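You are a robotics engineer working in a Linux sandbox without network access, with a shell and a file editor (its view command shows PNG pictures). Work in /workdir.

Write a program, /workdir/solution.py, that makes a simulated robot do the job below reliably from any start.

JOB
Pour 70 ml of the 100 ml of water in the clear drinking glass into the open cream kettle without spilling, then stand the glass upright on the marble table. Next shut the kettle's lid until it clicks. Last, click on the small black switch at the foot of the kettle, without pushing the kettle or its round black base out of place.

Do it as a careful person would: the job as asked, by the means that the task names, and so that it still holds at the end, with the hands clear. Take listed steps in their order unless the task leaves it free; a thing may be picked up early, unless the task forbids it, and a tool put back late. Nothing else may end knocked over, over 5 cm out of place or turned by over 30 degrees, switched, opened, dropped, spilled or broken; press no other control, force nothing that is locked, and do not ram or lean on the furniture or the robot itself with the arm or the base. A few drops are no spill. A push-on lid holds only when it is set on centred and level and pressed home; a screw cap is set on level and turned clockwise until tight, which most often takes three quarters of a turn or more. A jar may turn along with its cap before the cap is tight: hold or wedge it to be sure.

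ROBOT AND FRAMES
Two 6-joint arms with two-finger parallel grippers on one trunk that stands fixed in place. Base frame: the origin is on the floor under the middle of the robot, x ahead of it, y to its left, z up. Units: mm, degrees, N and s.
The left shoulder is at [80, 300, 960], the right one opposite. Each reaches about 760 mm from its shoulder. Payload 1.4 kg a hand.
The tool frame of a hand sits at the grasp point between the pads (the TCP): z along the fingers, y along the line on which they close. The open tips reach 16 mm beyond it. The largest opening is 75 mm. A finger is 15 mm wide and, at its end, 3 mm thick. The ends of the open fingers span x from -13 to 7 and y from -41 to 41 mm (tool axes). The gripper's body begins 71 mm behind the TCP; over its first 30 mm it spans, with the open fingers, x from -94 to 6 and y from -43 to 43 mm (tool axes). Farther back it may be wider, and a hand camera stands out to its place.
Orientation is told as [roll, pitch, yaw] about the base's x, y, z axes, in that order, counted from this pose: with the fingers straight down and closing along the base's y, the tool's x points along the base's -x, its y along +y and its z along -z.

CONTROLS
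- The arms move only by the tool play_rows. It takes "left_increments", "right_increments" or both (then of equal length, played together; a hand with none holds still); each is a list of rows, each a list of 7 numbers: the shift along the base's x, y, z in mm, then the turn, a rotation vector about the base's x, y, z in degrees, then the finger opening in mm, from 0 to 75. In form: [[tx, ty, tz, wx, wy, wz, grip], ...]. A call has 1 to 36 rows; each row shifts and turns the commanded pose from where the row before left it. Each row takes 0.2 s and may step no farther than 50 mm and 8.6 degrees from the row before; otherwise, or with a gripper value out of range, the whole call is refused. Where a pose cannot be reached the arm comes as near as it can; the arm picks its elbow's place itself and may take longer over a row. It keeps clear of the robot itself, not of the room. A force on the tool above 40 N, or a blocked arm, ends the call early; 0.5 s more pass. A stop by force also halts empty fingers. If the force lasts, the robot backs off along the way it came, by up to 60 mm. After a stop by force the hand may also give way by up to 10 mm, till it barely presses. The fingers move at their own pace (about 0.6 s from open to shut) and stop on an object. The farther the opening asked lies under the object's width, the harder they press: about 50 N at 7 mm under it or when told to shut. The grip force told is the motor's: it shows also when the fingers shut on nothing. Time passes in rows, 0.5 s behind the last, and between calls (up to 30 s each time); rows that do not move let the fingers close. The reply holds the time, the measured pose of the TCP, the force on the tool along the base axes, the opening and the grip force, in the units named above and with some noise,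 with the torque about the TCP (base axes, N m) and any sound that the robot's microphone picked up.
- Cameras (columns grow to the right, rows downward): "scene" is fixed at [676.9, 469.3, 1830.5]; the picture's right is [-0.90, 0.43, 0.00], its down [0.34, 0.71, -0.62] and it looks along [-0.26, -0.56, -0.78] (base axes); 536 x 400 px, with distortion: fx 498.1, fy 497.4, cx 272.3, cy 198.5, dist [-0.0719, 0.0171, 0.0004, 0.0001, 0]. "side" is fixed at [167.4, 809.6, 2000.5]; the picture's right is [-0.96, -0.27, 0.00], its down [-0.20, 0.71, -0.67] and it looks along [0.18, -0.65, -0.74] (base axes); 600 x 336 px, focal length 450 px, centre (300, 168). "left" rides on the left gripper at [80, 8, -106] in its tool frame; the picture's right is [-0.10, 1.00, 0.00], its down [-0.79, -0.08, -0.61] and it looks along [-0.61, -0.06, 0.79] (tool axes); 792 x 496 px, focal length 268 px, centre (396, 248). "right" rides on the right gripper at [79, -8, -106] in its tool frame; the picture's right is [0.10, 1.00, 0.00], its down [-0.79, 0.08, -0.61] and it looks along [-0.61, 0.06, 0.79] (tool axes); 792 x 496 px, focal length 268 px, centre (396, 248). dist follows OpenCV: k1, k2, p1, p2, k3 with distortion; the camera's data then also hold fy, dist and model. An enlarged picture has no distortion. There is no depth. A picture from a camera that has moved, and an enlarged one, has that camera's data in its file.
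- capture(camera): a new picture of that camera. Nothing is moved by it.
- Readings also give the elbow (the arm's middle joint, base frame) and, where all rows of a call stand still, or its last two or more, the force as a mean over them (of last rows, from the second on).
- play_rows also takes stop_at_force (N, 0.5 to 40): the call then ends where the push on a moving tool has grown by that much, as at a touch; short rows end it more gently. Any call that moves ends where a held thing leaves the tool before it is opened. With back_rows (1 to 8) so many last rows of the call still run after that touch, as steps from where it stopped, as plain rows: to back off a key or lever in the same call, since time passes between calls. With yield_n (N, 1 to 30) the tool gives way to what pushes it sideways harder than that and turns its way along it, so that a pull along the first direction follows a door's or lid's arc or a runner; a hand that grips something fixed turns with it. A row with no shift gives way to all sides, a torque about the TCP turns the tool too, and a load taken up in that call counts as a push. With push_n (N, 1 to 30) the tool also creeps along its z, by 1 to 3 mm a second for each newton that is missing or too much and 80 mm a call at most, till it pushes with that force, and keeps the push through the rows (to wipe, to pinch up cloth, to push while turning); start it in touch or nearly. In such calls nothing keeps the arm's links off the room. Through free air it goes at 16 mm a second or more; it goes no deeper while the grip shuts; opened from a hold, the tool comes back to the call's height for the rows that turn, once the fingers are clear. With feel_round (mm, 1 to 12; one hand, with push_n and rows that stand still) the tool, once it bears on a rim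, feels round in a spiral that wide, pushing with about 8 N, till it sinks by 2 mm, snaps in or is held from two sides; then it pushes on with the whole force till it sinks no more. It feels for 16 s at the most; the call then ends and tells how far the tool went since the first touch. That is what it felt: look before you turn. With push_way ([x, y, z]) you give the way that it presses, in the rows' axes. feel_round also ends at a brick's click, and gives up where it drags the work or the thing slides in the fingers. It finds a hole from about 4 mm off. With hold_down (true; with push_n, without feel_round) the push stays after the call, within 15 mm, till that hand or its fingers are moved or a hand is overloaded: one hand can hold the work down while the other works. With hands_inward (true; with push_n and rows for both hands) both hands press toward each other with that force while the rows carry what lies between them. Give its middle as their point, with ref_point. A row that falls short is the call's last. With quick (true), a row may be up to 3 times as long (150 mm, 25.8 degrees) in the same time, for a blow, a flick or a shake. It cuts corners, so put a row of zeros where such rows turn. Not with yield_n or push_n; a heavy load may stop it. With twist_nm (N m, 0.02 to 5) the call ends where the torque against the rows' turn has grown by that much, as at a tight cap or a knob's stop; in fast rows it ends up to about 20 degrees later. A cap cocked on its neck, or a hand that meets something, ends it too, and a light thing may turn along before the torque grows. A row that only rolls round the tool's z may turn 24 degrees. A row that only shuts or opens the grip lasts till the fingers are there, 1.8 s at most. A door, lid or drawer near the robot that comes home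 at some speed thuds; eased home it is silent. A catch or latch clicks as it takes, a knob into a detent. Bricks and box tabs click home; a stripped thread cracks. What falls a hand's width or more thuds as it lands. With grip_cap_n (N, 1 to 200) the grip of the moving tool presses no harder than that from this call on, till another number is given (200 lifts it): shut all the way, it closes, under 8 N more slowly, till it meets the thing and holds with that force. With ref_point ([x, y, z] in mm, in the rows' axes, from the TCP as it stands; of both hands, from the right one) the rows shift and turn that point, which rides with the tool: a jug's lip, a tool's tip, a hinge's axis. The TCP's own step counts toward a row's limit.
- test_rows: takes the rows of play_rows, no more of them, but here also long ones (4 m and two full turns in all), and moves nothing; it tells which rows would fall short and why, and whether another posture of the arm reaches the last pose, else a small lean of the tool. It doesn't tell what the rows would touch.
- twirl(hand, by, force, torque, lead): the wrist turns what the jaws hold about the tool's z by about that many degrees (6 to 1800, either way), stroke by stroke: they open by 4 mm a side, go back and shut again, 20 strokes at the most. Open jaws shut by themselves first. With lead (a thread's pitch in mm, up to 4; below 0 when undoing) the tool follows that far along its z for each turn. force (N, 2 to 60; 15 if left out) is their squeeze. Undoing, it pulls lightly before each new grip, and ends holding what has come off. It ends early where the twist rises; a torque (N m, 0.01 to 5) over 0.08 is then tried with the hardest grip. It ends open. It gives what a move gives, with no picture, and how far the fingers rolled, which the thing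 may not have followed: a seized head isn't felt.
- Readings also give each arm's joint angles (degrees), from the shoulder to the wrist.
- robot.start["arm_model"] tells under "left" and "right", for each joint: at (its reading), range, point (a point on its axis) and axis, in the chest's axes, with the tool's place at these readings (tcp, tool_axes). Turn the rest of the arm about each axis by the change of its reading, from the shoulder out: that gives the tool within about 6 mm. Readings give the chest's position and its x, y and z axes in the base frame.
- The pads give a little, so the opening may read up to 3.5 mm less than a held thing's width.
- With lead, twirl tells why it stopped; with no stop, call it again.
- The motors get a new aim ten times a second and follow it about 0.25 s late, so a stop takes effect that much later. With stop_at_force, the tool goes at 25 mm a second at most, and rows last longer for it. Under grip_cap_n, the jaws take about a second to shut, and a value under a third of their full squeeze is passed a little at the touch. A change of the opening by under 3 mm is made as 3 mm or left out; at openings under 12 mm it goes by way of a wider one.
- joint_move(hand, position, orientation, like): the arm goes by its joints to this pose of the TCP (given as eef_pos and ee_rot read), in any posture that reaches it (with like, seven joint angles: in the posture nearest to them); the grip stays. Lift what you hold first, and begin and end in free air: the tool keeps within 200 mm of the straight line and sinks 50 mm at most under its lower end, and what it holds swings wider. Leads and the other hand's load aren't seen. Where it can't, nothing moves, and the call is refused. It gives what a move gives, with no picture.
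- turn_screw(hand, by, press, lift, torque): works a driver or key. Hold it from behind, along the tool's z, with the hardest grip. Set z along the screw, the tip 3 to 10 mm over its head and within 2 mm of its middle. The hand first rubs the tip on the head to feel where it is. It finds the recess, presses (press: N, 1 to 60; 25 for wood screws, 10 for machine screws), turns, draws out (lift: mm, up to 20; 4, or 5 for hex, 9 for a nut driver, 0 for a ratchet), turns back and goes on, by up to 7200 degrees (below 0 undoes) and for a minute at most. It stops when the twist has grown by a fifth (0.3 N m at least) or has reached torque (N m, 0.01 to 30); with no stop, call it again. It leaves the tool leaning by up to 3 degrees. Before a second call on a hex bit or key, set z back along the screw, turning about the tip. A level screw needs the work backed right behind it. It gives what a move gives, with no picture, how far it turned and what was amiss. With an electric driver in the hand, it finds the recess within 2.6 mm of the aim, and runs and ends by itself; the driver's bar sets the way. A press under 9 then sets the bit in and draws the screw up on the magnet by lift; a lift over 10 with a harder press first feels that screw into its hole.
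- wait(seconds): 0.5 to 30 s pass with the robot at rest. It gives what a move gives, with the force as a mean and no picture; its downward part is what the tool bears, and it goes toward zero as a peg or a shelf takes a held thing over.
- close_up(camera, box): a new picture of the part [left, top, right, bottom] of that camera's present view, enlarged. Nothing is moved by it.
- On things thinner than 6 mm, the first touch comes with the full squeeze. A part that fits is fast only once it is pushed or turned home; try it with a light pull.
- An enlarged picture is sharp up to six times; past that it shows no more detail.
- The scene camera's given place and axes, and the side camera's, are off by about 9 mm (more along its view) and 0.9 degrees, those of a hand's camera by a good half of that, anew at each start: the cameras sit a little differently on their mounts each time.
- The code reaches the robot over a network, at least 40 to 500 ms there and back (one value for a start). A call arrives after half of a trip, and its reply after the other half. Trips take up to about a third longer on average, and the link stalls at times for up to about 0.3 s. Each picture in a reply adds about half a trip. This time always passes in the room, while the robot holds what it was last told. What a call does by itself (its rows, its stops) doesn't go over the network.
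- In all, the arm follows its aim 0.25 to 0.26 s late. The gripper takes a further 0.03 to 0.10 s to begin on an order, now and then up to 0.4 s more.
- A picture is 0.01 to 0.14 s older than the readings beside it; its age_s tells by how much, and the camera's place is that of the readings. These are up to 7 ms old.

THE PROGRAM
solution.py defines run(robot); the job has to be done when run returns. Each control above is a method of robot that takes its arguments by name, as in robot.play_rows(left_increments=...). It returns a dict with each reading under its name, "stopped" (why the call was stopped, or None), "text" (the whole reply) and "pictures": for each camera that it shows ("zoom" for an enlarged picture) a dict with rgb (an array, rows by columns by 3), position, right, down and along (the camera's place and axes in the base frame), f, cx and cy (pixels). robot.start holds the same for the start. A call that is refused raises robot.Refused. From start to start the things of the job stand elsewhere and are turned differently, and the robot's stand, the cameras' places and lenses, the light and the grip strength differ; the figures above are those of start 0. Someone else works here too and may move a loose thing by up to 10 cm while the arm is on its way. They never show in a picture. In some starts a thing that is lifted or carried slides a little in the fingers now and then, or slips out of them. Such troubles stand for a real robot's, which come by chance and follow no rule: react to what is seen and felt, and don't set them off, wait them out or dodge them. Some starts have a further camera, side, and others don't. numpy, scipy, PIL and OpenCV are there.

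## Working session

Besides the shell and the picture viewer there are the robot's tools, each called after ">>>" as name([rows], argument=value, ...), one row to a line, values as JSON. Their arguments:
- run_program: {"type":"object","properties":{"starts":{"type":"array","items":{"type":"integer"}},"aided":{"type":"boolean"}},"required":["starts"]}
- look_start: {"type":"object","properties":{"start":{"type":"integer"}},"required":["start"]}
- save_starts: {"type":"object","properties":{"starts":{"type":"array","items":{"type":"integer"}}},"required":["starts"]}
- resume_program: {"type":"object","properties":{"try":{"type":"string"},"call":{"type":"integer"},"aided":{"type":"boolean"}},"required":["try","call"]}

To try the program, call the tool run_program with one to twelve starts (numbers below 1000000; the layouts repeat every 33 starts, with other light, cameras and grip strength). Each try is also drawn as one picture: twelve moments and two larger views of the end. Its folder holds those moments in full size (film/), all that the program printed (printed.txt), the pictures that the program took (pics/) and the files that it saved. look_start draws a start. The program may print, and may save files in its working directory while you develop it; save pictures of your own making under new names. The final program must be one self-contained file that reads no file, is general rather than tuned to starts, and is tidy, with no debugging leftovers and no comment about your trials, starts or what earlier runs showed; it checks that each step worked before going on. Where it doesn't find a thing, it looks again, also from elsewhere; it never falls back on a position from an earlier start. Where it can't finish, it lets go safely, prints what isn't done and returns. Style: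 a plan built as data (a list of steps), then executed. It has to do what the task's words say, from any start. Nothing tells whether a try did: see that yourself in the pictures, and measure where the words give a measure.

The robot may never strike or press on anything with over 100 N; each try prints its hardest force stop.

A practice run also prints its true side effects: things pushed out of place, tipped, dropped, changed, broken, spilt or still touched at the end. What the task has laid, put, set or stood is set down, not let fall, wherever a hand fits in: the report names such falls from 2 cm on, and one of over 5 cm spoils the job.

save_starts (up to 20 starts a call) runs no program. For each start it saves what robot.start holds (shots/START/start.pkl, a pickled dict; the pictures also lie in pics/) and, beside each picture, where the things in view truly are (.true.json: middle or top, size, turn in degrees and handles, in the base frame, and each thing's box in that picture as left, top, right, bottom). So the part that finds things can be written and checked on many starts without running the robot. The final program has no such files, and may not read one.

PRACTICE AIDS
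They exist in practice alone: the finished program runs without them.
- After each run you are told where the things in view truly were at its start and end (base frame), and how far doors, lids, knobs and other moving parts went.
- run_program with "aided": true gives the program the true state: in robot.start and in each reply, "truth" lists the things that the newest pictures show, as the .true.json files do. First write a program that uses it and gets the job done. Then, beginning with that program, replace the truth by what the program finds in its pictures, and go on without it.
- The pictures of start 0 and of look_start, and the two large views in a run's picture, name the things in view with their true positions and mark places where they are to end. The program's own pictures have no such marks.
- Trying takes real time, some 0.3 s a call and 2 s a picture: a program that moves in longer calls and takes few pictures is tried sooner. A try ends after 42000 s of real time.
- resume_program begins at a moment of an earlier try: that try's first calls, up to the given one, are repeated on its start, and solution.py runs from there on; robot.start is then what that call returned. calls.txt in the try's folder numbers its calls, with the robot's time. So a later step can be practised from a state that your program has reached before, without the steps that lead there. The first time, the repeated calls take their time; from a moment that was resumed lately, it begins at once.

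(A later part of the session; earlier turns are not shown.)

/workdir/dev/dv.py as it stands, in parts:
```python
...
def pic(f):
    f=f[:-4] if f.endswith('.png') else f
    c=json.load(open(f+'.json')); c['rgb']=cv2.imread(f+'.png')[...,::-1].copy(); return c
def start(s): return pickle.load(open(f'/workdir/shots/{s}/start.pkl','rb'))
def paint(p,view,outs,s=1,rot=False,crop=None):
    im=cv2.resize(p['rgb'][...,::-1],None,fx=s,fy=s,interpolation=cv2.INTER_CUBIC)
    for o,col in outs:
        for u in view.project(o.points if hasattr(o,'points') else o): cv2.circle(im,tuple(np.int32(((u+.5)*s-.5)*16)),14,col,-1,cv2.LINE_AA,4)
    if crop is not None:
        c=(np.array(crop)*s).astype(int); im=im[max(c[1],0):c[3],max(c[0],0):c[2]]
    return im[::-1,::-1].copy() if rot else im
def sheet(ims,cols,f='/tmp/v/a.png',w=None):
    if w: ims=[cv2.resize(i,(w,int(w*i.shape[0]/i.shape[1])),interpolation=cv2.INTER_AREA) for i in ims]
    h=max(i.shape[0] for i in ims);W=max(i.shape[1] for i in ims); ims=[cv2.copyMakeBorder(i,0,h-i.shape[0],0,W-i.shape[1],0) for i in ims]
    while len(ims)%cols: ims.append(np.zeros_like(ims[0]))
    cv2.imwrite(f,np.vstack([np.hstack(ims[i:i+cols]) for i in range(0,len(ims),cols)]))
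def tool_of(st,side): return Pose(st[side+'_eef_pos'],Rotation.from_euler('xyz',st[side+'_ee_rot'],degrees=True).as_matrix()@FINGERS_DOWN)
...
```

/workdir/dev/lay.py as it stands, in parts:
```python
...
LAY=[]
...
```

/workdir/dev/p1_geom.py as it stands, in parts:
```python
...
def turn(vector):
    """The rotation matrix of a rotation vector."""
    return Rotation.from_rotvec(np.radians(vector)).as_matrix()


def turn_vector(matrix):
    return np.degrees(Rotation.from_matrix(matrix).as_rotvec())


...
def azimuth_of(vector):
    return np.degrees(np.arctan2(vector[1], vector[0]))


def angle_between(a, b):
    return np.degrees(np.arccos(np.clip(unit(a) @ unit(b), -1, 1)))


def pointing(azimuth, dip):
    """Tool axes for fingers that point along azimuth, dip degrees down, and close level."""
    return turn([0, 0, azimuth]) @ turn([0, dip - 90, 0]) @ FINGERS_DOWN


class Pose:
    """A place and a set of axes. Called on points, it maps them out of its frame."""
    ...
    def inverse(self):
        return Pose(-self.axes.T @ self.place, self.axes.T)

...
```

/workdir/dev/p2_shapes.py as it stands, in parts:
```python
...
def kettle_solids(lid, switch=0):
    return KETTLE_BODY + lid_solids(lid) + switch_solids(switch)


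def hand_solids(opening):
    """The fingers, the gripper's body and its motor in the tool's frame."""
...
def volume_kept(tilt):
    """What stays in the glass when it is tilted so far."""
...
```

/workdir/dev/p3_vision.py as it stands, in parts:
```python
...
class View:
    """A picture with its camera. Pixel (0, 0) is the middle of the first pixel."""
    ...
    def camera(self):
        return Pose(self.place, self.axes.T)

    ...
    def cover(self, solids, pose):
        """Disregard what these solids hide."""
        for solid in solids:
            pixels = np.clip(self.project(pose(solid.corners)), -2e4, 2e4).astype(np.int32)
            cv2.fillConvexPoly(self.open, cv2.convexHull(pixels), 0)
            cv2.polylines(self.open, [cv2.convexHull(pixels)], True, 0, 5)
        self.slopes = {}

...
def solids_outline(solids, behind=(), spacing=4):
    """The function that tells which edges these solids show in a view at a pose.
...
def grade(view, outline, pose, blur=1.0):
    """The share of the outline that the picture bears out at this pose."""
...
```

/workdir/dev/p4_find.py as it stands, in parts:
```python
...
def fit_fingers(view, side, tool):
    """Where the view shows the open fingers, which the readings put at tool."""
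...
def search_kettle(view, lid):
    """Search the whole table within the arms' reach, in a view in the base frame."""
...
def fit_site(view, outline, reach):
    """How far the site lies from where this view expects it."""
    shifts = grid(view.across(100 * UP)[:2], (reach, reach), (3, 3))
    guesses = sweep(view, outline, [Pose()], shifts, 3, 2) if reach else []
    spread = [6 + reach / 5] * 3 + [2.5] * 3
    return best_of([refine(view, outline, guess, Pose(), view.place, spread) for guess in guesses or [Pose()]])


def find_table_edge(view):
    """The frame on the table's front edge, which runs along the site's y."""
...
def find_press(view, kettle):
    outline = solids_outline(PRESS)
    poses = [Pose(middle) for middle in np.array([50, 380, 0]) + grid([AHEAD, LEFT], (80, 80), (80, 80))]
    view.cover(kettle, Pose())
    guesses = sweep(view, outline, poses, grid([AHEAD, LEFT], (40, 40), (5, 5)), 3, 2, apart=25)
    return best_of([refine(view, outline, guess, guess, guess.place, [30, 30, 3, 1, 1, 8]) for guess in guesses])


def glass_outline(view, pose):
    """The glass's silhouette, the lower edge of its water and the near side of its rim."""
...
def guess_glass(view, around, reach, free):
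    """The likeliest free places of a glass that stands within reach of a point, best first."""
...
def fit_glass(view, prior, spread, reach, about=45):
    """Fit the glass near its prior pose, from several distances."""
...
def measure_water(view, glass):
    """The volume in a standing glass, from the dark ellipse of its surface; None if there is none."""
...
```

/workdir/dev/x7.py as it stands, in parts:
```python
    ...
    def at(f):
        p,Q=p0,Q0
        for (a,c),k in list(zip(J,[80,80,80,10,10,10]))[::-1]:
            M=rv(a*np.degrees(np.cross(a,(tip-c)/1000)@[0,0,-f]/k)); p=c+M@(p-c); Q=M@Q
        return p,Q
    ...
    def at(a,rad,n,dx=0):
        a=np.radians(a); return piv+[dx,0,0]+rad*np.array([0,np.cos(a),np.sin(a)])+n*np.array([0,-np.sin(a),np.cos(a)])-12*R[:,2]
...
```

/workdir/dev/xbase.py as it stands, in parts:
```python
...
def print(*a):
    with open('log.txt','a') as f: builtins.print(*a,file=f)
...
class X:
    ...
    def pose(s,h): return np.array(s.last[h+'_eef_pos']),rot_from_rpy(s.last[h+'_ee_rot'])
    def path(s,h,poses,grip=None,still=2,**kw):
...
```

```bash
cd /workdir/dev; cat x5.py; echo ------; cat x7.py; echo -----; cat plan0.py; echo ----; cat plan1.py; cat lay.py; ls /workdir/runs
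```

```text
PAR={7:(62,-90,1.0),12:(62,-70,1.0),26:(62,-90,3.0),14:(62,-70,3.0)}
KEY={7:569.8,12:784.2,26:583.7,14:604.0}
def run(robot):
    x=X(robot); g=np.array(x.T['table glass']['centre']);k=np.array(x.T['kettle base']['centre'])*[1,1,0]
    s=[s for s in KEY if abs(KEY[s]-robot.start['pictures']['scene']['position'][0])<.15][0]; dep,phi,w=PAR[s]; print('PAR',PAR[s])
    az=-10; f=rv([0,0,az])@[1,0,0]
    x.go('left',[x.cur['left'][0][0]-20,280,980],tool(0,70))
    x.go('left',g-100*f+[0,0,110],tool(az,42))
    x.zoom('left',g,70)
    x.go('left',g-70*f+[0,0,45-dep],tool(az,0))
    x.servo('left',g+[0,0,45-dep],tool(az,0),v=15)
    x.go('left',x.cur['left'][0],grip=0,still=5); x.cap('left'); print(x.T['table glass'],x.pose('left')[0])
    p0,Q0=x.pose('left'); G=np.array(x.T['table glass']['centre'])+[0,0,45]
    x.go('left',x.cur['left'][0]+[-10,0,70],v=10)
    Z=rv([0,0,-30-az]); pd=rv([0,0,-30+phi])@[1,0,0]; ax=np.cross([0,0,1],pd); lip=Z@(G-p0)+27*pd
    def at(th):
        M=rv(ax*th); Lp=k+[-3,3,1072+np.interp(th,[0,30,45,60,76],[115,98,78,60,40])]-pd*np.interp(th,[0,30],[20,0]); return Lp-M@lip,M@Z@Q0
    p,R=at(0); x.servo('left',[p0[0]-30,p0[1],p[2]],R,v=15,n=1); x.servo('left',p,R,v=15,n=1)
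    x.go('right',[300,-280,1000],tool(0,60)); x.go('right',k+[-200,-150,1160],tool(40,35))
    x.servo('left',*at(25),n=1,v=8,w=3); x.servo('left',*at(28),n=1)
    x.cap('left'); print(x.T['table glass'],x.pose('left')[0])
    q,Q=x.pose('left'); dp=x.cur['left'][0]-q; dR=x.cur['left'][1]@Q.T
    def tilt(a,b,w,still):
        x.path('left',[(at(t)[0]+dp,dR@at(t)[1]) for t in np.linspace(a,b,int(abs(b-a)/w)+1)[1:]],still=still)
    tilt(28,55,w,0); x.zoom('right',x.pose('left')[0],80)
    tilt(55,68,w,0); x.zoom('right',x.pose('left')[0],80)
    robot.wait(seconds=3); x.zoom('right',x.pose('left')[0],80); x.cap('left'); print(x.T['table glass'],x.pose('left')[0])
    tilt(68,0,5,2)
    x.zoom('right',x.pose('left')[0],80); x.zoom('scene',k+[0,0,950],160)
    x.servo('left',[p0[0]-30,p0[1],p[2]],Q0,v=20,n=1); x.servo('left',p0+[0,0,30],Q0,v=20,n=1); x.servo('left',p0+[0,0,-3],Q0,v=5,n=1)
    x.go('left',x.cur['left'][0]+[0,0,-12],v=5); x.go('left',x.cur['left'][0],grip=75,still=5)
    x.go('left',g-70*f+[0,0,45-dep],tool(az,0)); x.go('left',g-100*f+[0,0,110],tool(az,42)); x.zoom('left',g,70)
------
def pressing(x,h,F):
    m=x.r.start['arm_model'][h]; idx=[0,1,3,4,5,6]; q=np.array(x.last[h+'_joint angles'])-m['at']
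    R=np.eye(3);t=np.array(x.last['chest position']);J=[]
    for i in idx:
        a=R@m['axis'][i]; p=R@m['point'][i]+t; J.append((a,p)); M=rv(a*q[i]); R=M@R; t=p+M@(t-p)
    p0,Q0=x.pose(h); tip=p0+14*Q0[:,2]
    def at(f):
        p,Q=p0,Q0
        for (a,c),k in list(zip(J,[80,80,80,10,10,10]))[::-1]:
            M=rv(a*np.degrees(np.cross(a,(tip-c)/1000)@[0,0,-f]/k)); p=c+M@(p-c); Q=M@Q
        return p,Q
    return at
def run(robot):
    x=X(robot); k=np.array(x.T['kettle base']['centre'])*[1,1,0]
    if 'table glass' not in x.T: x.cap('side')
    g=np.array(x.T['table glass']['centre'])
    x.zoom('scene',k+[0,0,1000],200)
    if 'side' in x.cams: x.zoom('side',k+[0,0,1000],200)
    h='left'
    x.go(h,[x.cur[h][0][0]-20,280,990],tool(0,65))
    x.go(h,k+[-250,170,1050],tool(12,38),grip=0); x.cap(h)
    g=np.array(x.T['table glass']['centre']); f=rv([0,0,5])@[1,0,0]
    x.go(h,g-100*f+[0,0,110],tool(5,42),grip=75); x.cap(h); x.zoom(h,g,65); print('glass',x.T['table glass'])
    x.go(h,[330,280,1020],tool(0,55))
    h='right'
    def state():
        print('   lid',x.T['kettle lid']['now'],'sw',x.T['kettle switch']['now'],x.T['kettle']['centre'],x.T['kettle']['tilt'],x.T['kettle']['yaw'],x.T['kettle base']['centre'])
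    piv=k+[0,-62,1075]; az=np.degrees(np.arctan2(k[1]+300,k[0]-60)); R=tool(az,11)
    def at(a,rad,n,dx=0):
        a=np.radians(a); return piv+[dx,0,0]+rad*np.array([0,np.cos(a),np.sin(a)])+n*np.array([0,-np.sin(a),np.cos(a)])-12*R[:,2]
    x.go(h,[x.cur[h][0][0]-20,-280,990],tool(0,65),grip=0)
    x.go(h,k+[-200,-150,1120],tool(5,25)); x.cap(h)
    x.go(h,at(82,85,50,-25),R); x.cap(h)
    q,Q=x.pose(h); dp=x.cur[h][0]-q; dR=x.cur[h][1]@Q.T
    x.path(h,[(at(a,85,n,-25)+dp,dR@R) for a,n in zip(np.linspace(82,20,16),[36,24]+[16]*14)])
    x.servo(h,at(0,93,40),R,n=1); x.cap(h); state()
    x.servo(h,at(0,93,18),R,n=1,v=6)
    P=pressing(x,h,1); q,Q=x.pose(h); dp=x.cur[h][0]-q; dR=x.cur[h][1]@Q.T; seq=[]
    for f in np.arange(3,31,3):
        new=[(P(v)[0]+dp,dR@P(v)[1]) for v in np.linspace(f-3,f,4)[1:]]; seq+=new
        r=x.path(h,new); print('     want',f,'pos',x.pose(h)[0]-q,lg(x.pose(h)[1]@Q.T),r[h+'_torque'])
        if 'click' in r['text'] or r['stopped']: break
    x.cap(h); state()
    x.path(h,seq[::-2]+[(q+dp,dR@Q),(q+dp+[0,0,20],dR@Q),(q+dp+[-10,0,40],dR@Q)])
    x.go(h,k+[-200,-150,1120],tool(5,25)); x.cap(h); x.zoom('scene',k+[0,0,1000],200); state()
    sw=np.array(x.T['kettle switch']['handles'][0]); R=tool(28,48)
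    x.go(h,sw+[-50,-40,70],tool(20,45)); x.cap(h); x.zoom(h,sw,45)
    x.servo(h,sw+[0,0,20]-16*R[:,2],R,n=2,v=15); x.cap(h)
    for i in range(6):
        r=x.go(h,x.cur[h][0]+[0,0,-12],v=4,still=2)
        if 'click' in r['text'] or r['stopped']: break
    x.go(h,x.cur[h][0]+[0,0,50],v=15); x.go(h,sw+[-50,-40,70],tool(20,45)); x.cap(h); x.zoom(h,sw,45); state()
-----
from kin import *
np.set_printoptions(precision=1,suppress=True,linewidth=170)
def ikm(p,R,side=1):
    "margins: reach mm, joint deg"
    W=p-43*R[:,0]-167*R[:,2]; d=W[:2]-[60,300*side]; r=np.linalg.norm(d); e=np.r_[d/r,0]; n=np.array([-e[1],e[0],0]); z=R[:,2]
    j5=np.degrees(np.arcsin(z@n)); pitch=np.arctan2(-z[2],z@e)
    u=np.cos(pitch)*e-np.sin(pitch)*np.array([0,0,1]); a5=np.cross(n,u)
    j6=np.degrees(np.arctan2(R[:,1]@a5,R[:,0]@a5))
    a=r-20-74*np.cos(pitch); b=W[2]-960+74*np.sin(pitch); D=np.hypot(a,b)
    c=np.clip((D*D+252.2**2-264**2)/(2*D*252.2),-1,1); fore=np.arctan2(b,a)-np.arccos(c)
    j4=np.degrees(pitch+fore)-14.2
    return 516-D,j4,j5,j6
def hand_pts(op):
    P=[]
    for s in(-1,1):
        h=op/2
        V=np.array([[5,h,17],[-8,h,17],[5,h+3,17],[-8,h+3,17],[6,h,-63],[6,h+21,-63],[-88,h,-57],[-88,h+13,-57],[6,h+21,-70],[-88,h+13,-70]])*[1,s,1]
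        for i,j in[(0,4),(1,6),(2,5),(3,7),(5,7),(8,9),(4,6),(2,7),(3,5)]:
            P+=[V[i]+(V[j]-V[i])*t for t in np.linspace(0,1,7)]
    P+=[[x,y,z] for x in(-94,-60,-30,6) for y in(-43,-20,0,20,43) for z in(-71,-101)]
    P+=[[-44+30*np.cos(a),30*np.sin(a),z] for a in np.arange(8)*np.pi/4 for z in(-120,-150,-180)]
    P+=[[83+dx,8+dy,-112+dz] for dy in(-12,12) for dx,dz in((17.5,0),(-17.5,0),(0,17.5),(0,-17.5))]+[[x,4,-107] for x in(0,25,50)]
    return np.array(P,float)
def box(P,lo,hi):
    d=np.maximum(np.array(lo)-P,P-np.array(hi)); return np.linalg.norm(np.maximum(d,0),axis=1)+np.minimum(d.max(1),0)
def kettle(P):
    r=np.hypot(P[:,0],P[:,1]); ang=np.arctan2(P[:,0],P[:,1]); z=P[:,2]
    rr=np.interp(z,[880,1072],[78,59])+np.clip((z-1020)/52,0,1)*18*np.exp(-(ang/.3)**2)
    a=r-rr;b=z-1074; d=np.hypot(np.maximum(a,0),np.maximum(b,0))+np.minimum(np.maximum(a,b),0)
    a=r-90;b=z-884; return np.minimum(d,np.hypot(np.maximum(a,0),np.maximum(b,0))+np.minimum(np.maximum(a,b),0))
def lid(P):
    c=np.array([0,-53,1135.]);n=np.array([0,np.sin(np.radians(82)),-np.cos(np.radians(82))]); h=(P-c)@n; r=np.linalg.norm(P-c-np.outer(h,n),axis=1)
    return np.hypot(np.maximum(r-60,0),np.maximum(abs(h)-7,0))
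def press(P): return np.minimum(box(P,[-75,202,860],[187,502,975]),box(P,[-139,235,932],[-70,470,958]))
def table(P): return box(P,[-162,-600,820],[600,900,860])
GL=np.array([[r*np.cos(a),r*np.sin(a),z] for a in np.arange(16)*np.pi/8 for z,r in((0,29),(-22,28),(-45,27),(-68,25.5),(-90,24))])
def pour(K,al,dep,phi,psi,off,up):
    "glass frame: origin at rim centre, tool azimuth 0"
    Rt=tool(0,al); pd=np.array([np.cos(np.radians(phi)),np.sin(np.radians(phi)),0]); lip=27*pd; H=hand_pts(54)@Rt.T+[0,0,-dep]
    Z=rv([0,0,psi-phi]); ax=np.cross([0,0,1],pd); out=[]
    for th in(35,45,60,76):
        M=Z@rv(ax*th); Lp=np.array([off[0],off[1],1072+up+(76-max(th,45))*.5+max(45-th,0)*1.])
        p=Lp+M@(np.array([0,0,-dep])-lip); Hw=Lp+(H-lip)@M.T; G=Lp+(GL-lip)@M.T
        m=ikm(p+K+[0,0,20],M@Rt); A=np.r_[Hw,G]
        below=Hw[Hw[:,2]<Lp[2]+5]; st=np.hypot(*(below[:,:2]-Lp[:2]).T).min() if len(below) else 99
        out.append([m[0],abs(m[1]),abs(m[2]),abs(m[3]),kettle(A).min(),lid(A).min(),st if th>40 else 99])
    o=np.array(out); return np.array([o[:,0].min(),o[:,1].max(),o[:,2].max(),o[:,3].max(),o[:,4].min(),o[:,5].min(),o[:,6].min()])
if __name__=='__main__':
    for p,R in[([514,115,915],tool(-22,35)),([514,115,915],tool(0,35)),([580,40,1120],tool(-25,35))]: print(ikm(np.array(p,float),R),L.ik(np.array(p,float),R))
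    K=np.array([680,-82,0.])
    for al,dep in((0,45),(10,45),(20,40),(25,38),(30,40),(45,20),(60,20),(70,20)):
        res=[]
        for phi in list(range(-180,180,15)):
          for dpsi in range(-90,91,15):
            psi=phi-30+dpsi; off=(-10,12)
            o=pour(K,al,dep,phi,psi,off,28)
            sc=min(o[0]/1.,88-o[1],88-o[2],118-o[3],o[4],o[5],o[6]-8); res.append((sc,phi,psi,o))
        res.sort(key=lambda x:-x[0]); print('alpha',al)
        for r in res[:3]: print('   ',round(r[0],1),r[1:])
----
from plan0 import *
from lay import LAY
def grasp(K,G,al,az,h,op,short=0):
    R=tool(az,al); f=rv([0,0,az])@[1,0,0]; p=G-K+[0,0,860+h]-short*f
    H=hand_pts(op)@R.T+p; A=np.vstack([H-R[:,2]*d for d in(0,20,40,60)])
    m=ikm(p+K,R); return np.array([kettle(A).min(),press(A).min(),table(A).min(),m[0],88-abs(m[2])])
for s,(K,G) in enumerate(LAY):
    lv=max(((grasp(K,G,0,az,28,75).min(),az) for az in range(-45,61,5)))
    st=max(((grasp(K,G,al,az,h,70).min(),al,az,h) for az in range(-45,61,5) for al in(30,40,50,60) for h in(55,70)))
    print(s,(G-K)[:2],'level %.0f az %d'%lv,grasp(K,G,0,lv[1],28,75)[:3],'steep %.0f al %d az %d h %d'%st,grasp(K,G,st[1],st[2],st[3],70)[:4])
def pour2(K,al,dep,phi,az,off):
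    Rt=tool(0,al); pd=np.array([np.cos(np.radians(phi)),np.sin(np.radians(phi)),0]); lip=27*pd; H=hand_pts(52)@Rt.T+[0,0,-dep]
    Z=rv([0,0,az]); ax=np.cross([0,0,1],pd); out=[]
    for th in(0,30,45,60,72):
        M=Z@rv(ax*th)
        for up in range(15,140,2):
            Lp=np.array([off[0],off[1],1072+up]); A=Lp+(np.r_[H,GL]-lip)@M.T
            if kettle(A).min()>12: break
        p=Lp+M@(np.array([0,0,-dep])-lip); R=M@Rt; n=np.cross([0,0,1],R[:,2]); 
        m=ikm(p+K+[0,0,22],rv(-3*n)@R); out.append([up,m[0],lid(A).min()])
    return np.array(out).T
for K in([680,-82],[680,-32],[680,18],[630,-82]):
  for al,phi in((0,-80),(0,-70),(0,-60),(-5,-70)):
    r=max(((pour2(np.r_[K,0],al,62,phi,az,(-10,8)),az) for az in range(-70,-9,10)),key=lambda t:t[0][1,1:].min())
    print(K,al,phi,r[1],*r[0])
import json,glob,numpy as np
LAY=[]
for s in range(33):
    d={}
    for f in glob.glob(f'/workdir/shots/{s}/pics/*.true.json'):
        for t in json.load(open(f))['things']: d.setdefault(t['name'],t)
    LAY.append((np.array(d['kettle base']['centre'])*[1,1,0],np.array(d['table glass']['centre'])*[1,1,0]))
003_start0
004_start0
005_start0
006_start30
007_start7
008_start12
008_start14
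008_start26
008_start7
009_start1
009_start6
009_start7
010_start2
010_start28
010_start41
010_start55
010_start6
010_start7
```

```bash
cd /workdir; for r in runs/010_start7 runs/010_start55 runs/008_start14; do echo $r; ls $r/pics | grep png | tr '\n' ' '; echo; done; cat runs/010_start55/log.txt | cut -c1-230; python3 -c "
import sys; sys.path.insert(0,'dev')
from lay import *
for s,(K,G) in enumerate(LAY): print(s,K[:2].round(),(G-K)[:2].round(),end=' | ')
"
```

```text
runs/010_start7
000_left.png 000_right.png 000_scene.png 000_side.png 001_zoom.png 002_zoom.png 005_left.png 008_left.png 009_zoom.png 014_right.png 016_right.png 020_right.png 027_right.png 031_right.png 032_zoom.png 035_right.png 036_zoom.png 039_right.png 047_right.png 048_zoom.png 
runs/010_start55
000_left.png 000_right.png 000_scene.png 000_side.png 001_zoom.png 002_zoom.png 005_left.png 008_left.png 009_zoom.png 014_right.png 016_right.png 020_right.png 026_right.png 030_right.png 031_zoom.png 033_right.png 034_zoom.png 038_right.png 049_right.png 050_zoom.png 
runs/008_start14
000_left.png 000_right.png 000_scene.png 000_side.png 003_zoom.png 010_left.png 021_left.png 024_zoom.png 026_zoom.png 029_zoom.png 030_left.png 033_zoom.png 034_zoom.png 044_zoom.png 
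t 2.1 left cmd [285.3 280.  990. ] err [-1.6 -0.4 -2.5] [-0.1  0.4 -0.3] F [2.2, 0.2, 0.0] [0.78, 1.21, -0.77] open 74.9 0.1 None []
t 4.1 left cmd [ 330.  188. 1050.] err [-3.7  2.4 -4.3] [ 0.3  0.8 -0.7] F [-0.4, 2.7, -3.2] [-1.58, 2.93, -3.28] open 0.0 42.6 None []
t 6.0 left cmd [ 413.4  163.3 1015. ] err [-2.1  1.3 -2.1] [0.2 0.4 0.3] F [-2.7, 1.7, -1.7] [-3.99, 1.42, -2.97] open 74.9 0.1 None []
glass {'name': 'table glass', 'centre': [513.0, 172.0, 905.0], 'size': [60.0, 57.0, 90.0], 'yaw': 101.0, 'tilt': 0, 'foot_top_z': [860.0, 950.0]}
t 8.2 left cmd [ 330.  280. 1020.] err [0.5 0.5 0.7] [ 0.3 -0.4  0.2] F [1.1, -1.0, -1.1] [0.45, -0.7, 0.07] open 74.9 0.1 None []
t 10.2 right cmd [ 285.4 -280.   990. ] err [ 0.4  2.  -0.3] [0.2 0.2 0.1] F [1.6, -1.4, -0.3] [1.45, -1.0, 0.23] open 0.0 38.5 None []
t 12.7 right cmd [ 380. -132. 1120.] err [-2.9 -1.3 -6.3] [ 0.1  0.8 -0.1] F [-1.4, -2.5, -3.1] [-1.28, -3.15, -3.56] open 0.0 38.4 None []
t 14.9 right cmd [ 545.   -87.8 1168.4] err [-4.6  0.3 -3.9] [-0.1  0.7 -0.2] F [-4.3, -0.6, -2.2] [-4.66, -0.9, -3.12] open 0.0 38.7 None []
t 19.5 right cmd [ 549.5   23.9 1125.3] err [-0.6 -2.4  6.7] [-0.  -0.5  0.3] F [-0.9, -1.1, 2.9] [-0.22, -1.01, 1.5] open 0.0 38.5 None []
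t 20.8 right cmd [ 570.6   45.3 1110.6] err [-1.2 -2.1  1.3] [ 0.1 -0.3  0.3] F [-4.7, -4.3, -2.5] [-5.3, -4.52, -2.45] open 0.0 38.4 None []
   servo left [-0.6  0.3 -5.4] [ 0.1  0.2 -0.1]
   lid 2.9 sw 0.0 [580.0, -13.0, 974.0] 0 -90.0 [580.0, 18.0, 871.0]
t 22.5 right cmd [ 571.1   44.9 1094. ] err [-0.4 -0.1  7.7] [ 0.4 -0.5  0.2] F [1.1, 0.2, 2.0] [1.36, 0.8, 2.81] open 0.0 38.6 None []
   servo left [0.7 1.9 6.4] [ 0.3 -0.2 -0.1]
t 24.0 right cmd [ 565.7   41.3 1055.6] err [ 4.8  3.2 37.5] [ 3.5 -5.   0.2] F [1.6, 0.5, 4.1] [2.16, 1.09, 5.23] open 0.0 38.7 None []
     want 3 pos [-0.2 -0.3 -8.6] [-0.6  0.9  0. ] [-0.04, -0.01, 0.02]
t 25.6 right cmd [ 557.6   35.7 1018.5] err [12.   9.4 72.1] [ 7.1 -9.9  0.2] F [-0.4, -0.5, 6.8] [-0.83, -0.91, 6.18] open 0.0 38.8 None []
     want 6 pos [ -1.1   0.3 -11.1] [-0.7  1.3  0.1] [0.07, -0.07, 0.01]
t 27.2 right cmd [546.9  28.4 983.2] err [ 23.   16.2 102.4] [ 10.3 -14.6   0.2] F [-2.8, -2.3, 7.3] [-3.81, -2.89, 7.08] open 0.0 38.9 None ['heard: click']
     want 9 pos [ -0.8  -0.2 -16.1] [-1.2  2.   0.1] [0.13, -0.13, 0.0]
   lid -0.0 sw 0.0 [580.0, -13.0, 974.0] 0 -90.0 [580.0, 18.0, 871.0]
t 29.8 right cmd [ 561.1   44.9 1134. ] err [  1.9   0.7 -12.6] [-0.5  0.8  0.4] F [-0.1, -1.1, -3.5] [-0.02, -0.82, -2.95] open 0.0 38.6 None []
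t 32.6 right cmd [ 380. -132. 1120.] err [1.5 1.3 2.9] [ 0.2 -0.4  0.4] F [1.0, 0.2, 0.3] [2.21, 0.23, 1.09] open 0.0 37.9 None []
   lid -0.0 sw 0.0 [580.0, -13.0, 974.0] 0 -90.0 [580.0, 18.0, 871.0]
t 34.9 right cmd [429. -80. 972.] err [-5.2 -2.6 -3.1] [-0.1  0.4 -0.1] F [-3.4, -1.6, 0.1] [-4.06, -1.81, -1.29] open 0.0 38.7 None []
t 37.0 right cmd [474.7 -42.4 937. ] err [-3.8  0.3  0.3] [ 0.4 -0.1  0.1] F [-5.7, -1.7, -1.2] [-5.66, -2.61, -1.43] open 0.0 38.6 None []
t 38.2 right cmd [473.4 -45.4 933.6] err [-2.   1.   1.7] [ 0.6 -0.3  0.1] F [-3.8, -2.1, -1.1] [-3.53, -1.63, -1.02] open 0.0 38.6 None []
   servo left [1.9 0.6 1.4] [ 0.2 -0.1  0.1]
t 40.1 right cmd [473.4 -45.4 921.6] err [-0.6  2.3  6.6] [ 0.6 -0.4  0.1] F [-0.5, 1.1, 1.6] [0.18, 0.37, 2.32] open 0.0 38.6 None []
t 41.8 right cmd [473.4 -45.4 909.6] err [0.4 2.4 7.5] [ 0.7 -0.6  0.1] F [0.5, 0.9, 2.8] [0.27, 0.81, 2.36] open 0.0 38.4 None []
t 43.6 right cmd [473.4 -45.4 897.6] err [ 4.5  5.3 18.7] [ 1.7 -2.3  0.1] F [-1.3, 1.1, 5.3] [-1.28, -0.21, 5.65] open 0.0 38.7 None []
t 45.4 right cmd [473.4 -45.4 885.6] err [13.5 10.8 30.1] [ 3.2 -4.6  0.2] F [-0.8, -0.3, 5.8] [-1.02, -0.16, 5.34] open 0.0 39.0 None []
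t 47.1 right cmd [473.4 -45.4 873.6] err [20.1 15.3 38.1] [ 4.4 -6.5  0.2] F [-0.1, 0.5, 6.2] [-0.12, 0.29, 6.87] open 0.0 38.2 None []
t 48.9 right cmd [473.4 -45.4 861.6] err [24.2 17.8 45.4] [ 5.1 -7.6  0.2] F [-0.2, 0.1, 7.1] [-0.18, 0.51, 7.63] open 0.0 38.6 None []
t 50.6 right cmd [473.4 -45.4 911.6] err [8.3 8.2 5.5] [ 1.9 -2.6  0.3] F [-3.6, -1.6, -0.5] [0.43, 0.49, -1.24] open 0.0 38.6 None []
t 52.2 right cmd [429. -80. 972.] err [ 3.5  3.6 -0.9] [ 0.5 -0.2  0. ] F [3.1, 0.7, 1.0] [4.25, 2.15, 1.03] open 0.0 38.4 None []
   lid -0.0 sw 0.0 [580.0, -13.0, 974.0] 0 -90.0 [580.0, 18.0, 871.0]
0 [580. -32.] [-66. 147.] | 1 [680. -82.] [-121.  149.] | 2 [630. -32.] [ -3. 152.] | 3 [630. -32.] [-55. 153.] | 4 [580.  18.] [-52. 141.] | 5 [680. -82.] [-113.  139.] | 6 [680.  18.] [-57. 144.] | 7 [580. -82.] [-116.  137.] | 8 [680. -32.] [-127.  193.] | 9 [630.  18.] [-58. 145.] | 10 [630. -32.] [-81. 148.] | 11 [630. -32.] [-85. 146.] | 12 [630.  18.] [-127.  141.] | 13 [630. -82.] [-76. 146.] | 14 [630. -32.] [-111.  147.] | 15 [630. -32.] [-63. 150.] | 16 [680. -32.] [-123.  168.] | 17 [680. -32.] [-77. 146.] | 18 [630. -82.] [-57. 141.] | 19 [630. -32.] [-126.  186.] | 20 [680. -32.] [-127.  199.] | 21 [580. -32.] [-73. 147.] | 22 [580.  18.] [-67. 154.] | 23 [630.  18.] [-35. 138.] | 24 [580. -82.] [-63. 135.] | 25 [630. -82.] [-84. 142.] | 26 [630. -82.] [-120.  145.] | 27 [630. -32.] [-125.  211.] | 28 [630. -32.] [-34. 157.] | 29 [630. -82.] [-67. 153.] | 30 [630. -32.] [-40. 153.] | 31 [680. -82.] [-110.  143.] | 32 [630. -32.] [-47. 143.] | 
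```

View /workdir/runs/008_start14/film.png

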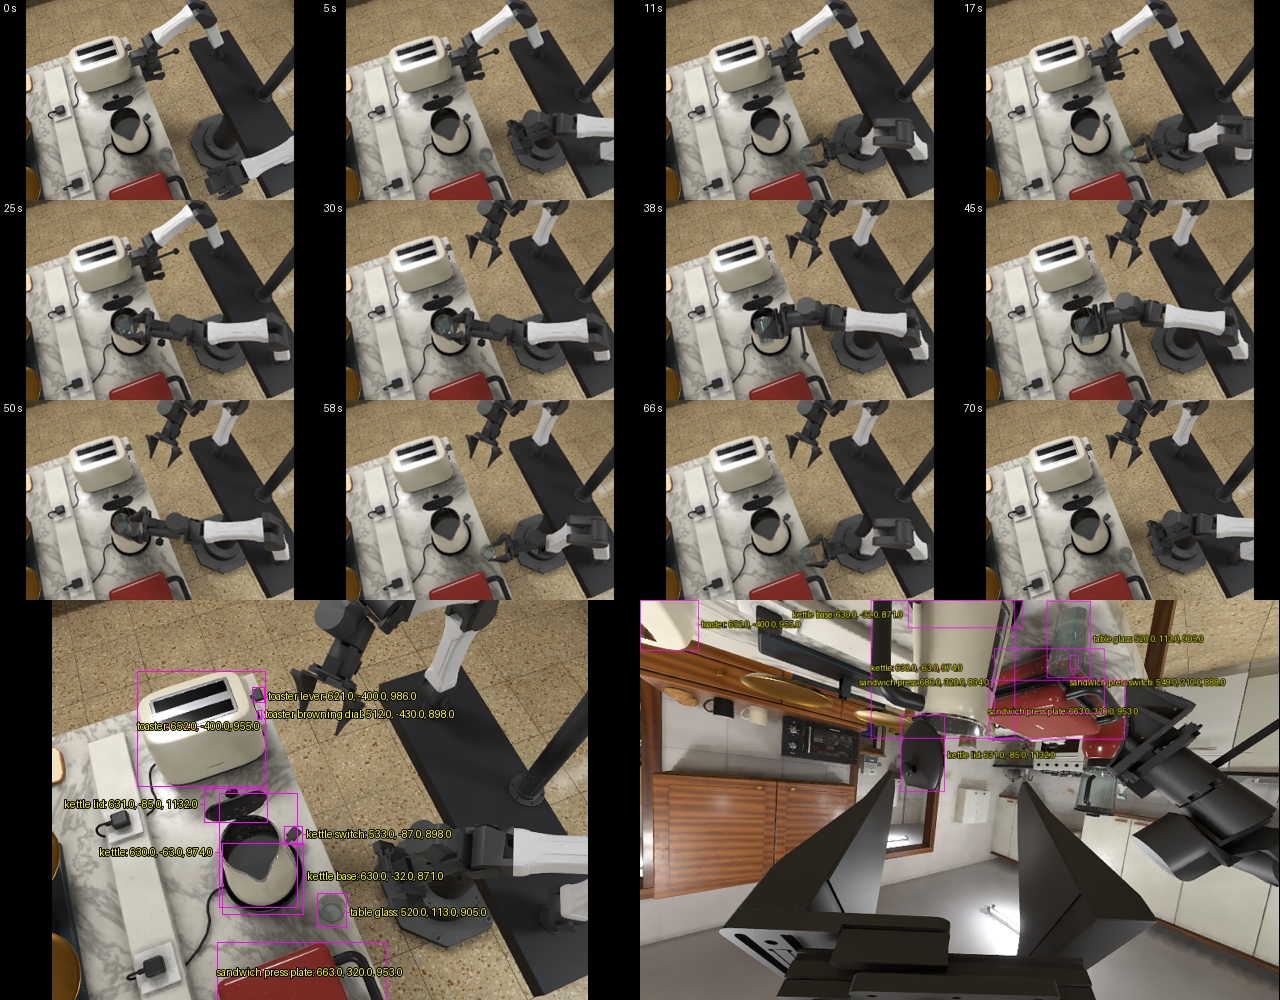

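```bash
cd /workdir/dev; export OPENBLAS_NUM_THREADS=1; cat > t_hand.py <<'E'
from dv import *
from lay import LAY
import time,sys
def setup(run,side):
    s=int(run.split('start')[1]); p=pic(f'/workdir/runs/{run}/pics/000_{side}.png'); v=View(p)
    st=start(s if s<40 else s%33); 
    nom=tool_of(st,side).inverse()@View(st['pictures'][side]).camera
    tool=v.camera@nom.inverse(); m=fit_fingers(v,side,tool)
    mount=m.pose.inverse()@v.camera   # camera in true tool
    return s,nom.inverse()@mount,mount
def hv(run,name,site,fix,mount,op):
    p=pic(f'/workdir/runs/{run}/pics/{name}'); v=View(p); v.put(site.inverse()@v.camera@fix); v.cover(hand_solids(op),v.camera@mount.inverse()); return p,v
def ls(run,k): return sorted(f for f in os.listdir(f'/workdir/runs/{run}/pics') if f.endswith(k+'.png'))
if __name__=='__main__':
  ims=[]
  for run in ['010_start2','010_start6','010_start7','010_start28','010_start41','010_start55']:
    s,fix,mount=setup(run,'left'); K,G=LAY[s%33]; t0=time.time()
    site=search_kettle(View(pic(f'/workdir/runs/{run}/pics/000_scene.png')),82).pose; site=Pose(site.place,turn([0,0,azimuth_of(site.axes[:,0])]))
    L=ls(run,'left'); kettle=kettle_solids(82)
    p,v=hv(run,L[1],site,fix,mount,0); m=fit_site(v,solids_outline(kettle),60); site=site@m.pose; v.put(m.pose.inverse()@v.camera); t1=time.time()
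    print(run,'site %.2f'%m.score,m.count,site.place-K-[0,0,860],turn_vector(site.axes))
    e=find_table_edge(v); pr=find_press(v,kettle); t2=time.time()
    print('   edge %.2f'%e.score,e.pose.place,turn_vector(e.pose.axes),'press %.2f'%pr.score,pr.count,pr.pose.place,turn_vector(pr.pose.axes))
    p,v=hv(run,L[1],site,fix,mount,0)
    gs=guess_glass(v,np.array([-60,150,0]),120,lambda q:np.hypot(*q[:2])>105); t3=time.time()
    print('   glass true',(G-K)[:2],[(g.place.round().tolist(),round(grade(v,glass_outline,g).score,2)) for g in gs[:3]],'t',round(t1-t0,1),round(t2-t1,1),round(t3-t2,1))
    ims.append(paint(p,v,[(solids_outline(kettle)(v,Pose()),(0,255,0)),(solids_outline(PRESS)(v,pr.pose),(255,255,0)),(glass_outline(v,gs[0]),(0,0,255))],rot=True))
    p,v=hv(run,L[2],site,fix,mount,75); scene=kettle+[q.at(pr.pose) for q in PRESS]
    m=fit_site(v,solids_outline(scene),12); site=site@m.pose; print('   near site %.2f'%m.score,m.count,m.pose.place,turn_vector(m.pose.axes))
    z=[f for f in ls(run,'zoom') if f>L[2]][0]; p,v=hv(run,z,site,fix,mount,75); t0=time.time()
    g=fit_glass(v,Pose(gs[0].place*[1,1,0]),ON_TABLE,10); print('   fine %.2f'%g.score,g.count,g.pose.place,turn_vector(g.pose.axes),'water',measure_water(v,g.pose),round(time.time()-t0,1))
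  sheet(ims,2,w=700)
E
python3 t_hand.py
```

```text
Traceback (most recent call last):
  File "/workdir/dev/t_hand.py", line 20, in <module>
    p,v=hv(run,L[1],site,fix,mount,0); m=fit_site(v,solids_outline(kettle),60); site=site@m.pose; v.put(m.pose.inverse()@v.camera); t1=time.time()
               ~^^^
IndexError: list index out of range
```

```bash
cd /workdir/dev; export OPENBLAS_NUM_THREADS=1; for r in ../runs/010*; do echo $r $(ls $r/pics | grep png | tr '\n' ' '); done; sed -i "s/\['010_start2','010_start6','010_start7','010_start28','010_start41','010_start55'\]/['010_start7','010_start41','010_start55']/" t_hand.py; python3 t_hand.py
```

```text
../runs/010_start2 000_left.png 000_right.png 000_scene.png 000_side.png 001_zoom.png 002_zoom.png
../runs/010_start28 000_left.png 000_right.png 000_scene.png 000_side.png 001_zoom.png 002_zoom.png
../runs/010_start41 000_left.png 000_right.png 000_scene.png 000_side.png 001_zoom.png 002_zoom.png 005_left.png 008_left.png 009_zoom.png 014_right.png 016_right.png 020_right.png 027_right.png 031_right.png 032_zoom.png 035_right.png 036_zoom.png 039_right.png 047_right.png 048_zoom.png
../runs/010_start55 000_left.png 000_right.png 000_scene.png 000_side.png 001_zoom.png 002_zoom.png 005_left.png 008_left.png 009_zoom.png 014_right.png 016_right.png 020_right.png 026_right.png 030_right.png 031_zoom.png 033_right.png 034_zoom.png 038_right.png 049_right.png 050_zoom.png
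../runs/010_start6 000_left.png 000_right.png 000_scene.png 000_side.png 001_zoom.png 002_zoom.png
../runs/010_start7 000_left.png 000_right.png 000_scene.png 000_side.png 001_zoom.png 002_zoom.png 005_left.png 008_left.png 009_zoom.png 014_right.png 016_right.png 020_right.png 027_right.png 031_right.png 032_zoom.png 035_right.png 036_zoom.png 039_right.png 047_right.png 048_zoom.png
010_start7 site 0.92 454 [ -9.7   9.6 -31.3] [ 2.7  4.  -0.7]
   edge 0.20 [-117.2   -0.     0. ] [ 0.  -0.  -0.2] press 0.82 306 [ 55.4 356.8  -1.1] [0.  0.  0.4]
   glass true [-116.  137.] [([-116.0, 138.0, -1.0], 0.77), ([-76.0, 275.0, -1.0], 0.65), ([61.0, 263.0, -6.0], 0.61)] t 1.2 0.3 0.4
   near site 0.89 639 [5.  0.9 5.1] [-0.1 -0.4  0.1]
   fine 0.74 276 [-116.3  137.6   -0.5] [-0.2 -0.1  0. ] water 100.19430056877987 0.7
010_start41 site 0.91 432 [9.2 5.7 5.4] [ 0.2 -0.1  1.9]
   edge 0.86 [-157.3   -0.    -0. ] [ 0.   0.  -0.1] press 0.85 309 [ 53.9 354.3  -1.2] [-0.   0.   0.7]
   glass true [-127.  193.] [([-127.0, 194.0, -1.0], 0.82), ([-111.0, 198.0, -4.0], 0.68), ([-76.0, 275.0, -2.0], 0.62)] t 1.2 0.4 0.4
   near site 0.92 634 [ 0.1  2.5 -2.1] [0.2 0.1 0.1]
   fine 0.79 313 [-126.7  193.2   -1.5] [-0.6 -0.3  2.2] water 100.61582617069607 0.7
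010_start55 site 0.90 439 [ -1.6   3.8 -13.7] [ 1.7  1.7 -0.3]
   edge 0.80 [-157.6    0.    -0. ] [ 0.   0.  -0.1] press 0.83 293 [ 55.4 356.6  -1.2] [0.1 0.1 0.4]
   glass true [-67. 154.] [([-68.0, 154.0, -0.0], 0.8), ([-62.0, 154.0, 5.0], 0.66), ([-35.0, 155.0, 4.0], 0.66)] t 1.2 0.4 0.4
   near site 0.88 829 [1.  1.1 3.4] [-0.1 -0.3  0.1]
   fine 0.71 305 [-66.5 154.3  -0.4] [-0.1 -0.   0.7] water 100.19430056877987 0.7
```

View /tmp/v/a.png

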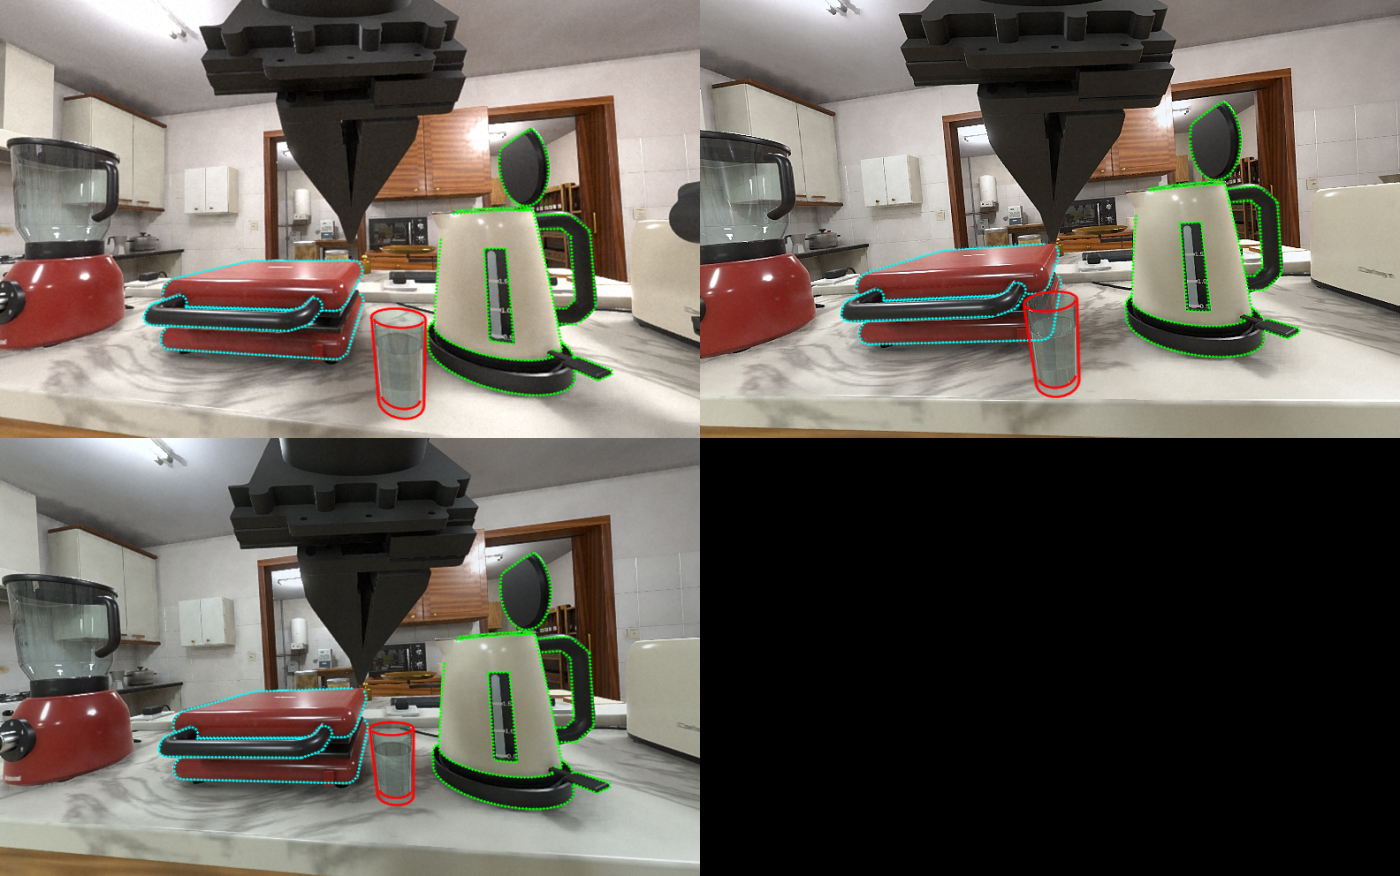

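```bash
cd /workdir/dev; export OPENBLAS_NUM_THREADS=1; cat > t_pour.py <<'E'
from t_hand import *
import re
ims=[]
for run in ['008_start7','008_start12','008_start14','008_start26']:
    s,fix,mount=setup(run,'left'); K,G=LAY[s%33]
    T=[l for l in open(f'/workdir/runs/{run}/log.txt') if l.startswith("{'name'")]; T=[eval(l[:l.index('}')+1]) for l in T]
    site=Pose(K+[0,0,860]); L=ls(run,'left'); kettle=kettle_solids(82); scene=kettle+[q.at(Pose([55,355,-1])) for q in PRESS]; held=None
    Z=ls(run,'zoom'); 
    p,v=hv(run,Z[0],site,fix,mount,75); g=fit_glass(v,Pose(G-K),[10,10,10,3,3,5],16); print(run,'before %.2f'%g.score,measure_water(v,g.pose))
    p,v=hv(run,Z[-1],site,fix,mount,75); g=fit_glass(v,Pose(G-K),[10,10,10,3,3,5],16); print(run,'after %.2f'%g.score,measure_water(v,g.pose),'model at',T[-1]['tilt'],volume_kept(T[-1]['tilt']))
    for name,t in zip(L[1:],T):
        p,v=hv(run,name,site,fix,mount,53); tool=v.camera@mount.inverse(); t0=time.time()
        if held is None: held=tool.inverse()@Pose(tool.place-[0,0,28],tool.axes@pointing(0,0).T)
        g=fit_glass(v,tool@held,[5,5,8,4,4,4],10); held=tool.inverse()@g.pose; t1=time.time()
        ge=glass_outline(v,g.pose)
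        v.cover([GLASS],g.pose); m=fit_site(v,solids_outline(scene),15); site=site@m.pose; gl=m.pose.inverse()@g.pose
        print('  ',name,'glass %.2f'%g.score,g.count,'held',held.place,held.axes[:,2]*57.3,'site %.2f'%m.score,m.count,m.pose.place,turn_vector(m.pose.axes),'centre err',gl(45*UP)+K+[0,0,860]-t['centre'],'tilt %.1f'%angle_between(gl.axes[:,2],UP),t['tilt'],round(t1-t0,1),round(time.time()-t1,1))
        if s in(7,14): ims.append(paint(p,v,[(solids_outline(scene)(v,m.pose),(0,255,0)),(ge,(0,0,255))],rot=True))
sheet(ims,2,w=700)
E
python3 t_pour.py
```

```text
008_start7 before 0.77 100.61582617069607
008_start7 after 0.75 40.845882671916094 model at 69 36.16310233071741
   010_left.png glass 0.48 77 held [16.7  4.8  2.9] [-57.2   0.3  -2. ] site 0.50 688 [  9.2   1.4 -13.1] [ 3.4  1.6 -0.8] centre err [-11.3   7.5  10.9] tilt 5.1 0 0.1 0.5
   021_left.png glass 0.57 79 held [29.5  1.6 10.9] [-57.2  -0.9  -2.2] site 0.87 184 [-4.5 16.1  3. ] [-0.4 -0.2 -1.3] centre err [-6.  0.  6.] tilt 27.8 30 0.1 0.3
   030_left.png glass 0.87 102 held [36.1  2.7 14.5] [-57.   -4.7  -0.6] site 0.74 199 [ 3.  -2.7  0.5] [-0.5 -0.5 -0.3] centre err [-1.6 -1.9 -0.7] tilt 71.1 69 0.1 0.3
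008_start12 before 0.84 100.61582617069607
008_start12 after 0.86 50.717143906316906 model at 67 42.316257803806934
   009_left.png glass 0.59 75 held [15.6 -2.4 -0.5] [-57.1  -4.4  -0.8] site 0.60 654 [-1.3  1.6  8.4] [ 4.2 -1.8 -0.1] centre err [-9.7 -3.3  3.9] tilt 1.6 0 0.1 0.5
   020_left.png glass 0.93 67 held [24.2  1.4 11. ] [-57.1  -2.9  -3.4] site 0.86 234 [18.5  8.8  2.7] [-1.2 -2.4  0.3] centre err [ 2.2  0.6 -1.2] tilt 26.2 27 0.1 0.3
   029_left.png glass 0.83 77 held [23.1  2.1 12.2] [-57.   -5.6  -2. ] site 0.94 310 [-2.8 -5.3 -1.4] [-0.8  0.6 -0.9] centre err [ 2.3 -1.6 -0.9] tilt 70.0 67 0.1 0.3
008_start14 before 0.71 100.61582617069607
008_start14 after 0.71 41.928745352110425 model at 69 36.16310233071741
   010_left.png glass 0.41 68 held [13.6 -8.3 -4.1] [-57.3   2.2   0.2] site 0.44 694 [ 7.9  1.1 -9.3] [ 0.9  2.8 -0.1] centre err [-16.2  -4.3  13.1] tilt 3.6 0 0.1 0.5
   021_left.png glass 0.40 89 held [28.7 -4.8 -0.6] [-57.3   0.9   2.5] site 0.79 197 [-9.8  2.3  2.9] [-0.5 -0.3 -1.8] centre err [-13.9  -2.    5.3] tilt 28.5 29 0.1 0.3
   030_left.png glass 0.77 94 held [36.   0.   9.5] [-57.3  -0.2   2. ] site 0.91 289 [ 3.  -0.  -1.4] [ 0.1 -0.9  2.3] centre err [0.3 0.6 0.5] tilt 68.5 69 0.2 0.4
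008_start26 before 0.74 100.61582617069607
008_start26 after 0.69 46.661354787991634 model at 67 42.316257803806934
   010_left.png glass 0.21 70 held [21.8  4.  -0. ] [-57.3   1.4   0.4] site 0.43 650 [3.5 0.8 0.4] [2.8 0.  0.3] centre err [-1.2  5.5 -2. ] tilt 3.6 0 0.1 0.5
   021_left.png glass 0.94 61 held [25.5  0.7  3. ] [-57.4   0.1   0.9] site 0.71 140 [ 3.7 11.7  7. ] [ 0.8 -1.1 -0.4] centre err [ 0.6  3.8 -3.9] tilt 25.2 28 0.1 0.3
   030_left.png glass 0.89 58 held [25.5  0.7  2.7] [-57.4  -0.7   0.5] site 0.74 194 [  2.3 -12.1  -3.9] [-4.4 -1.   0.8] centre err [ 1.3 -7.4  3.1] tilt 68.5 67 0.1 0.3
```

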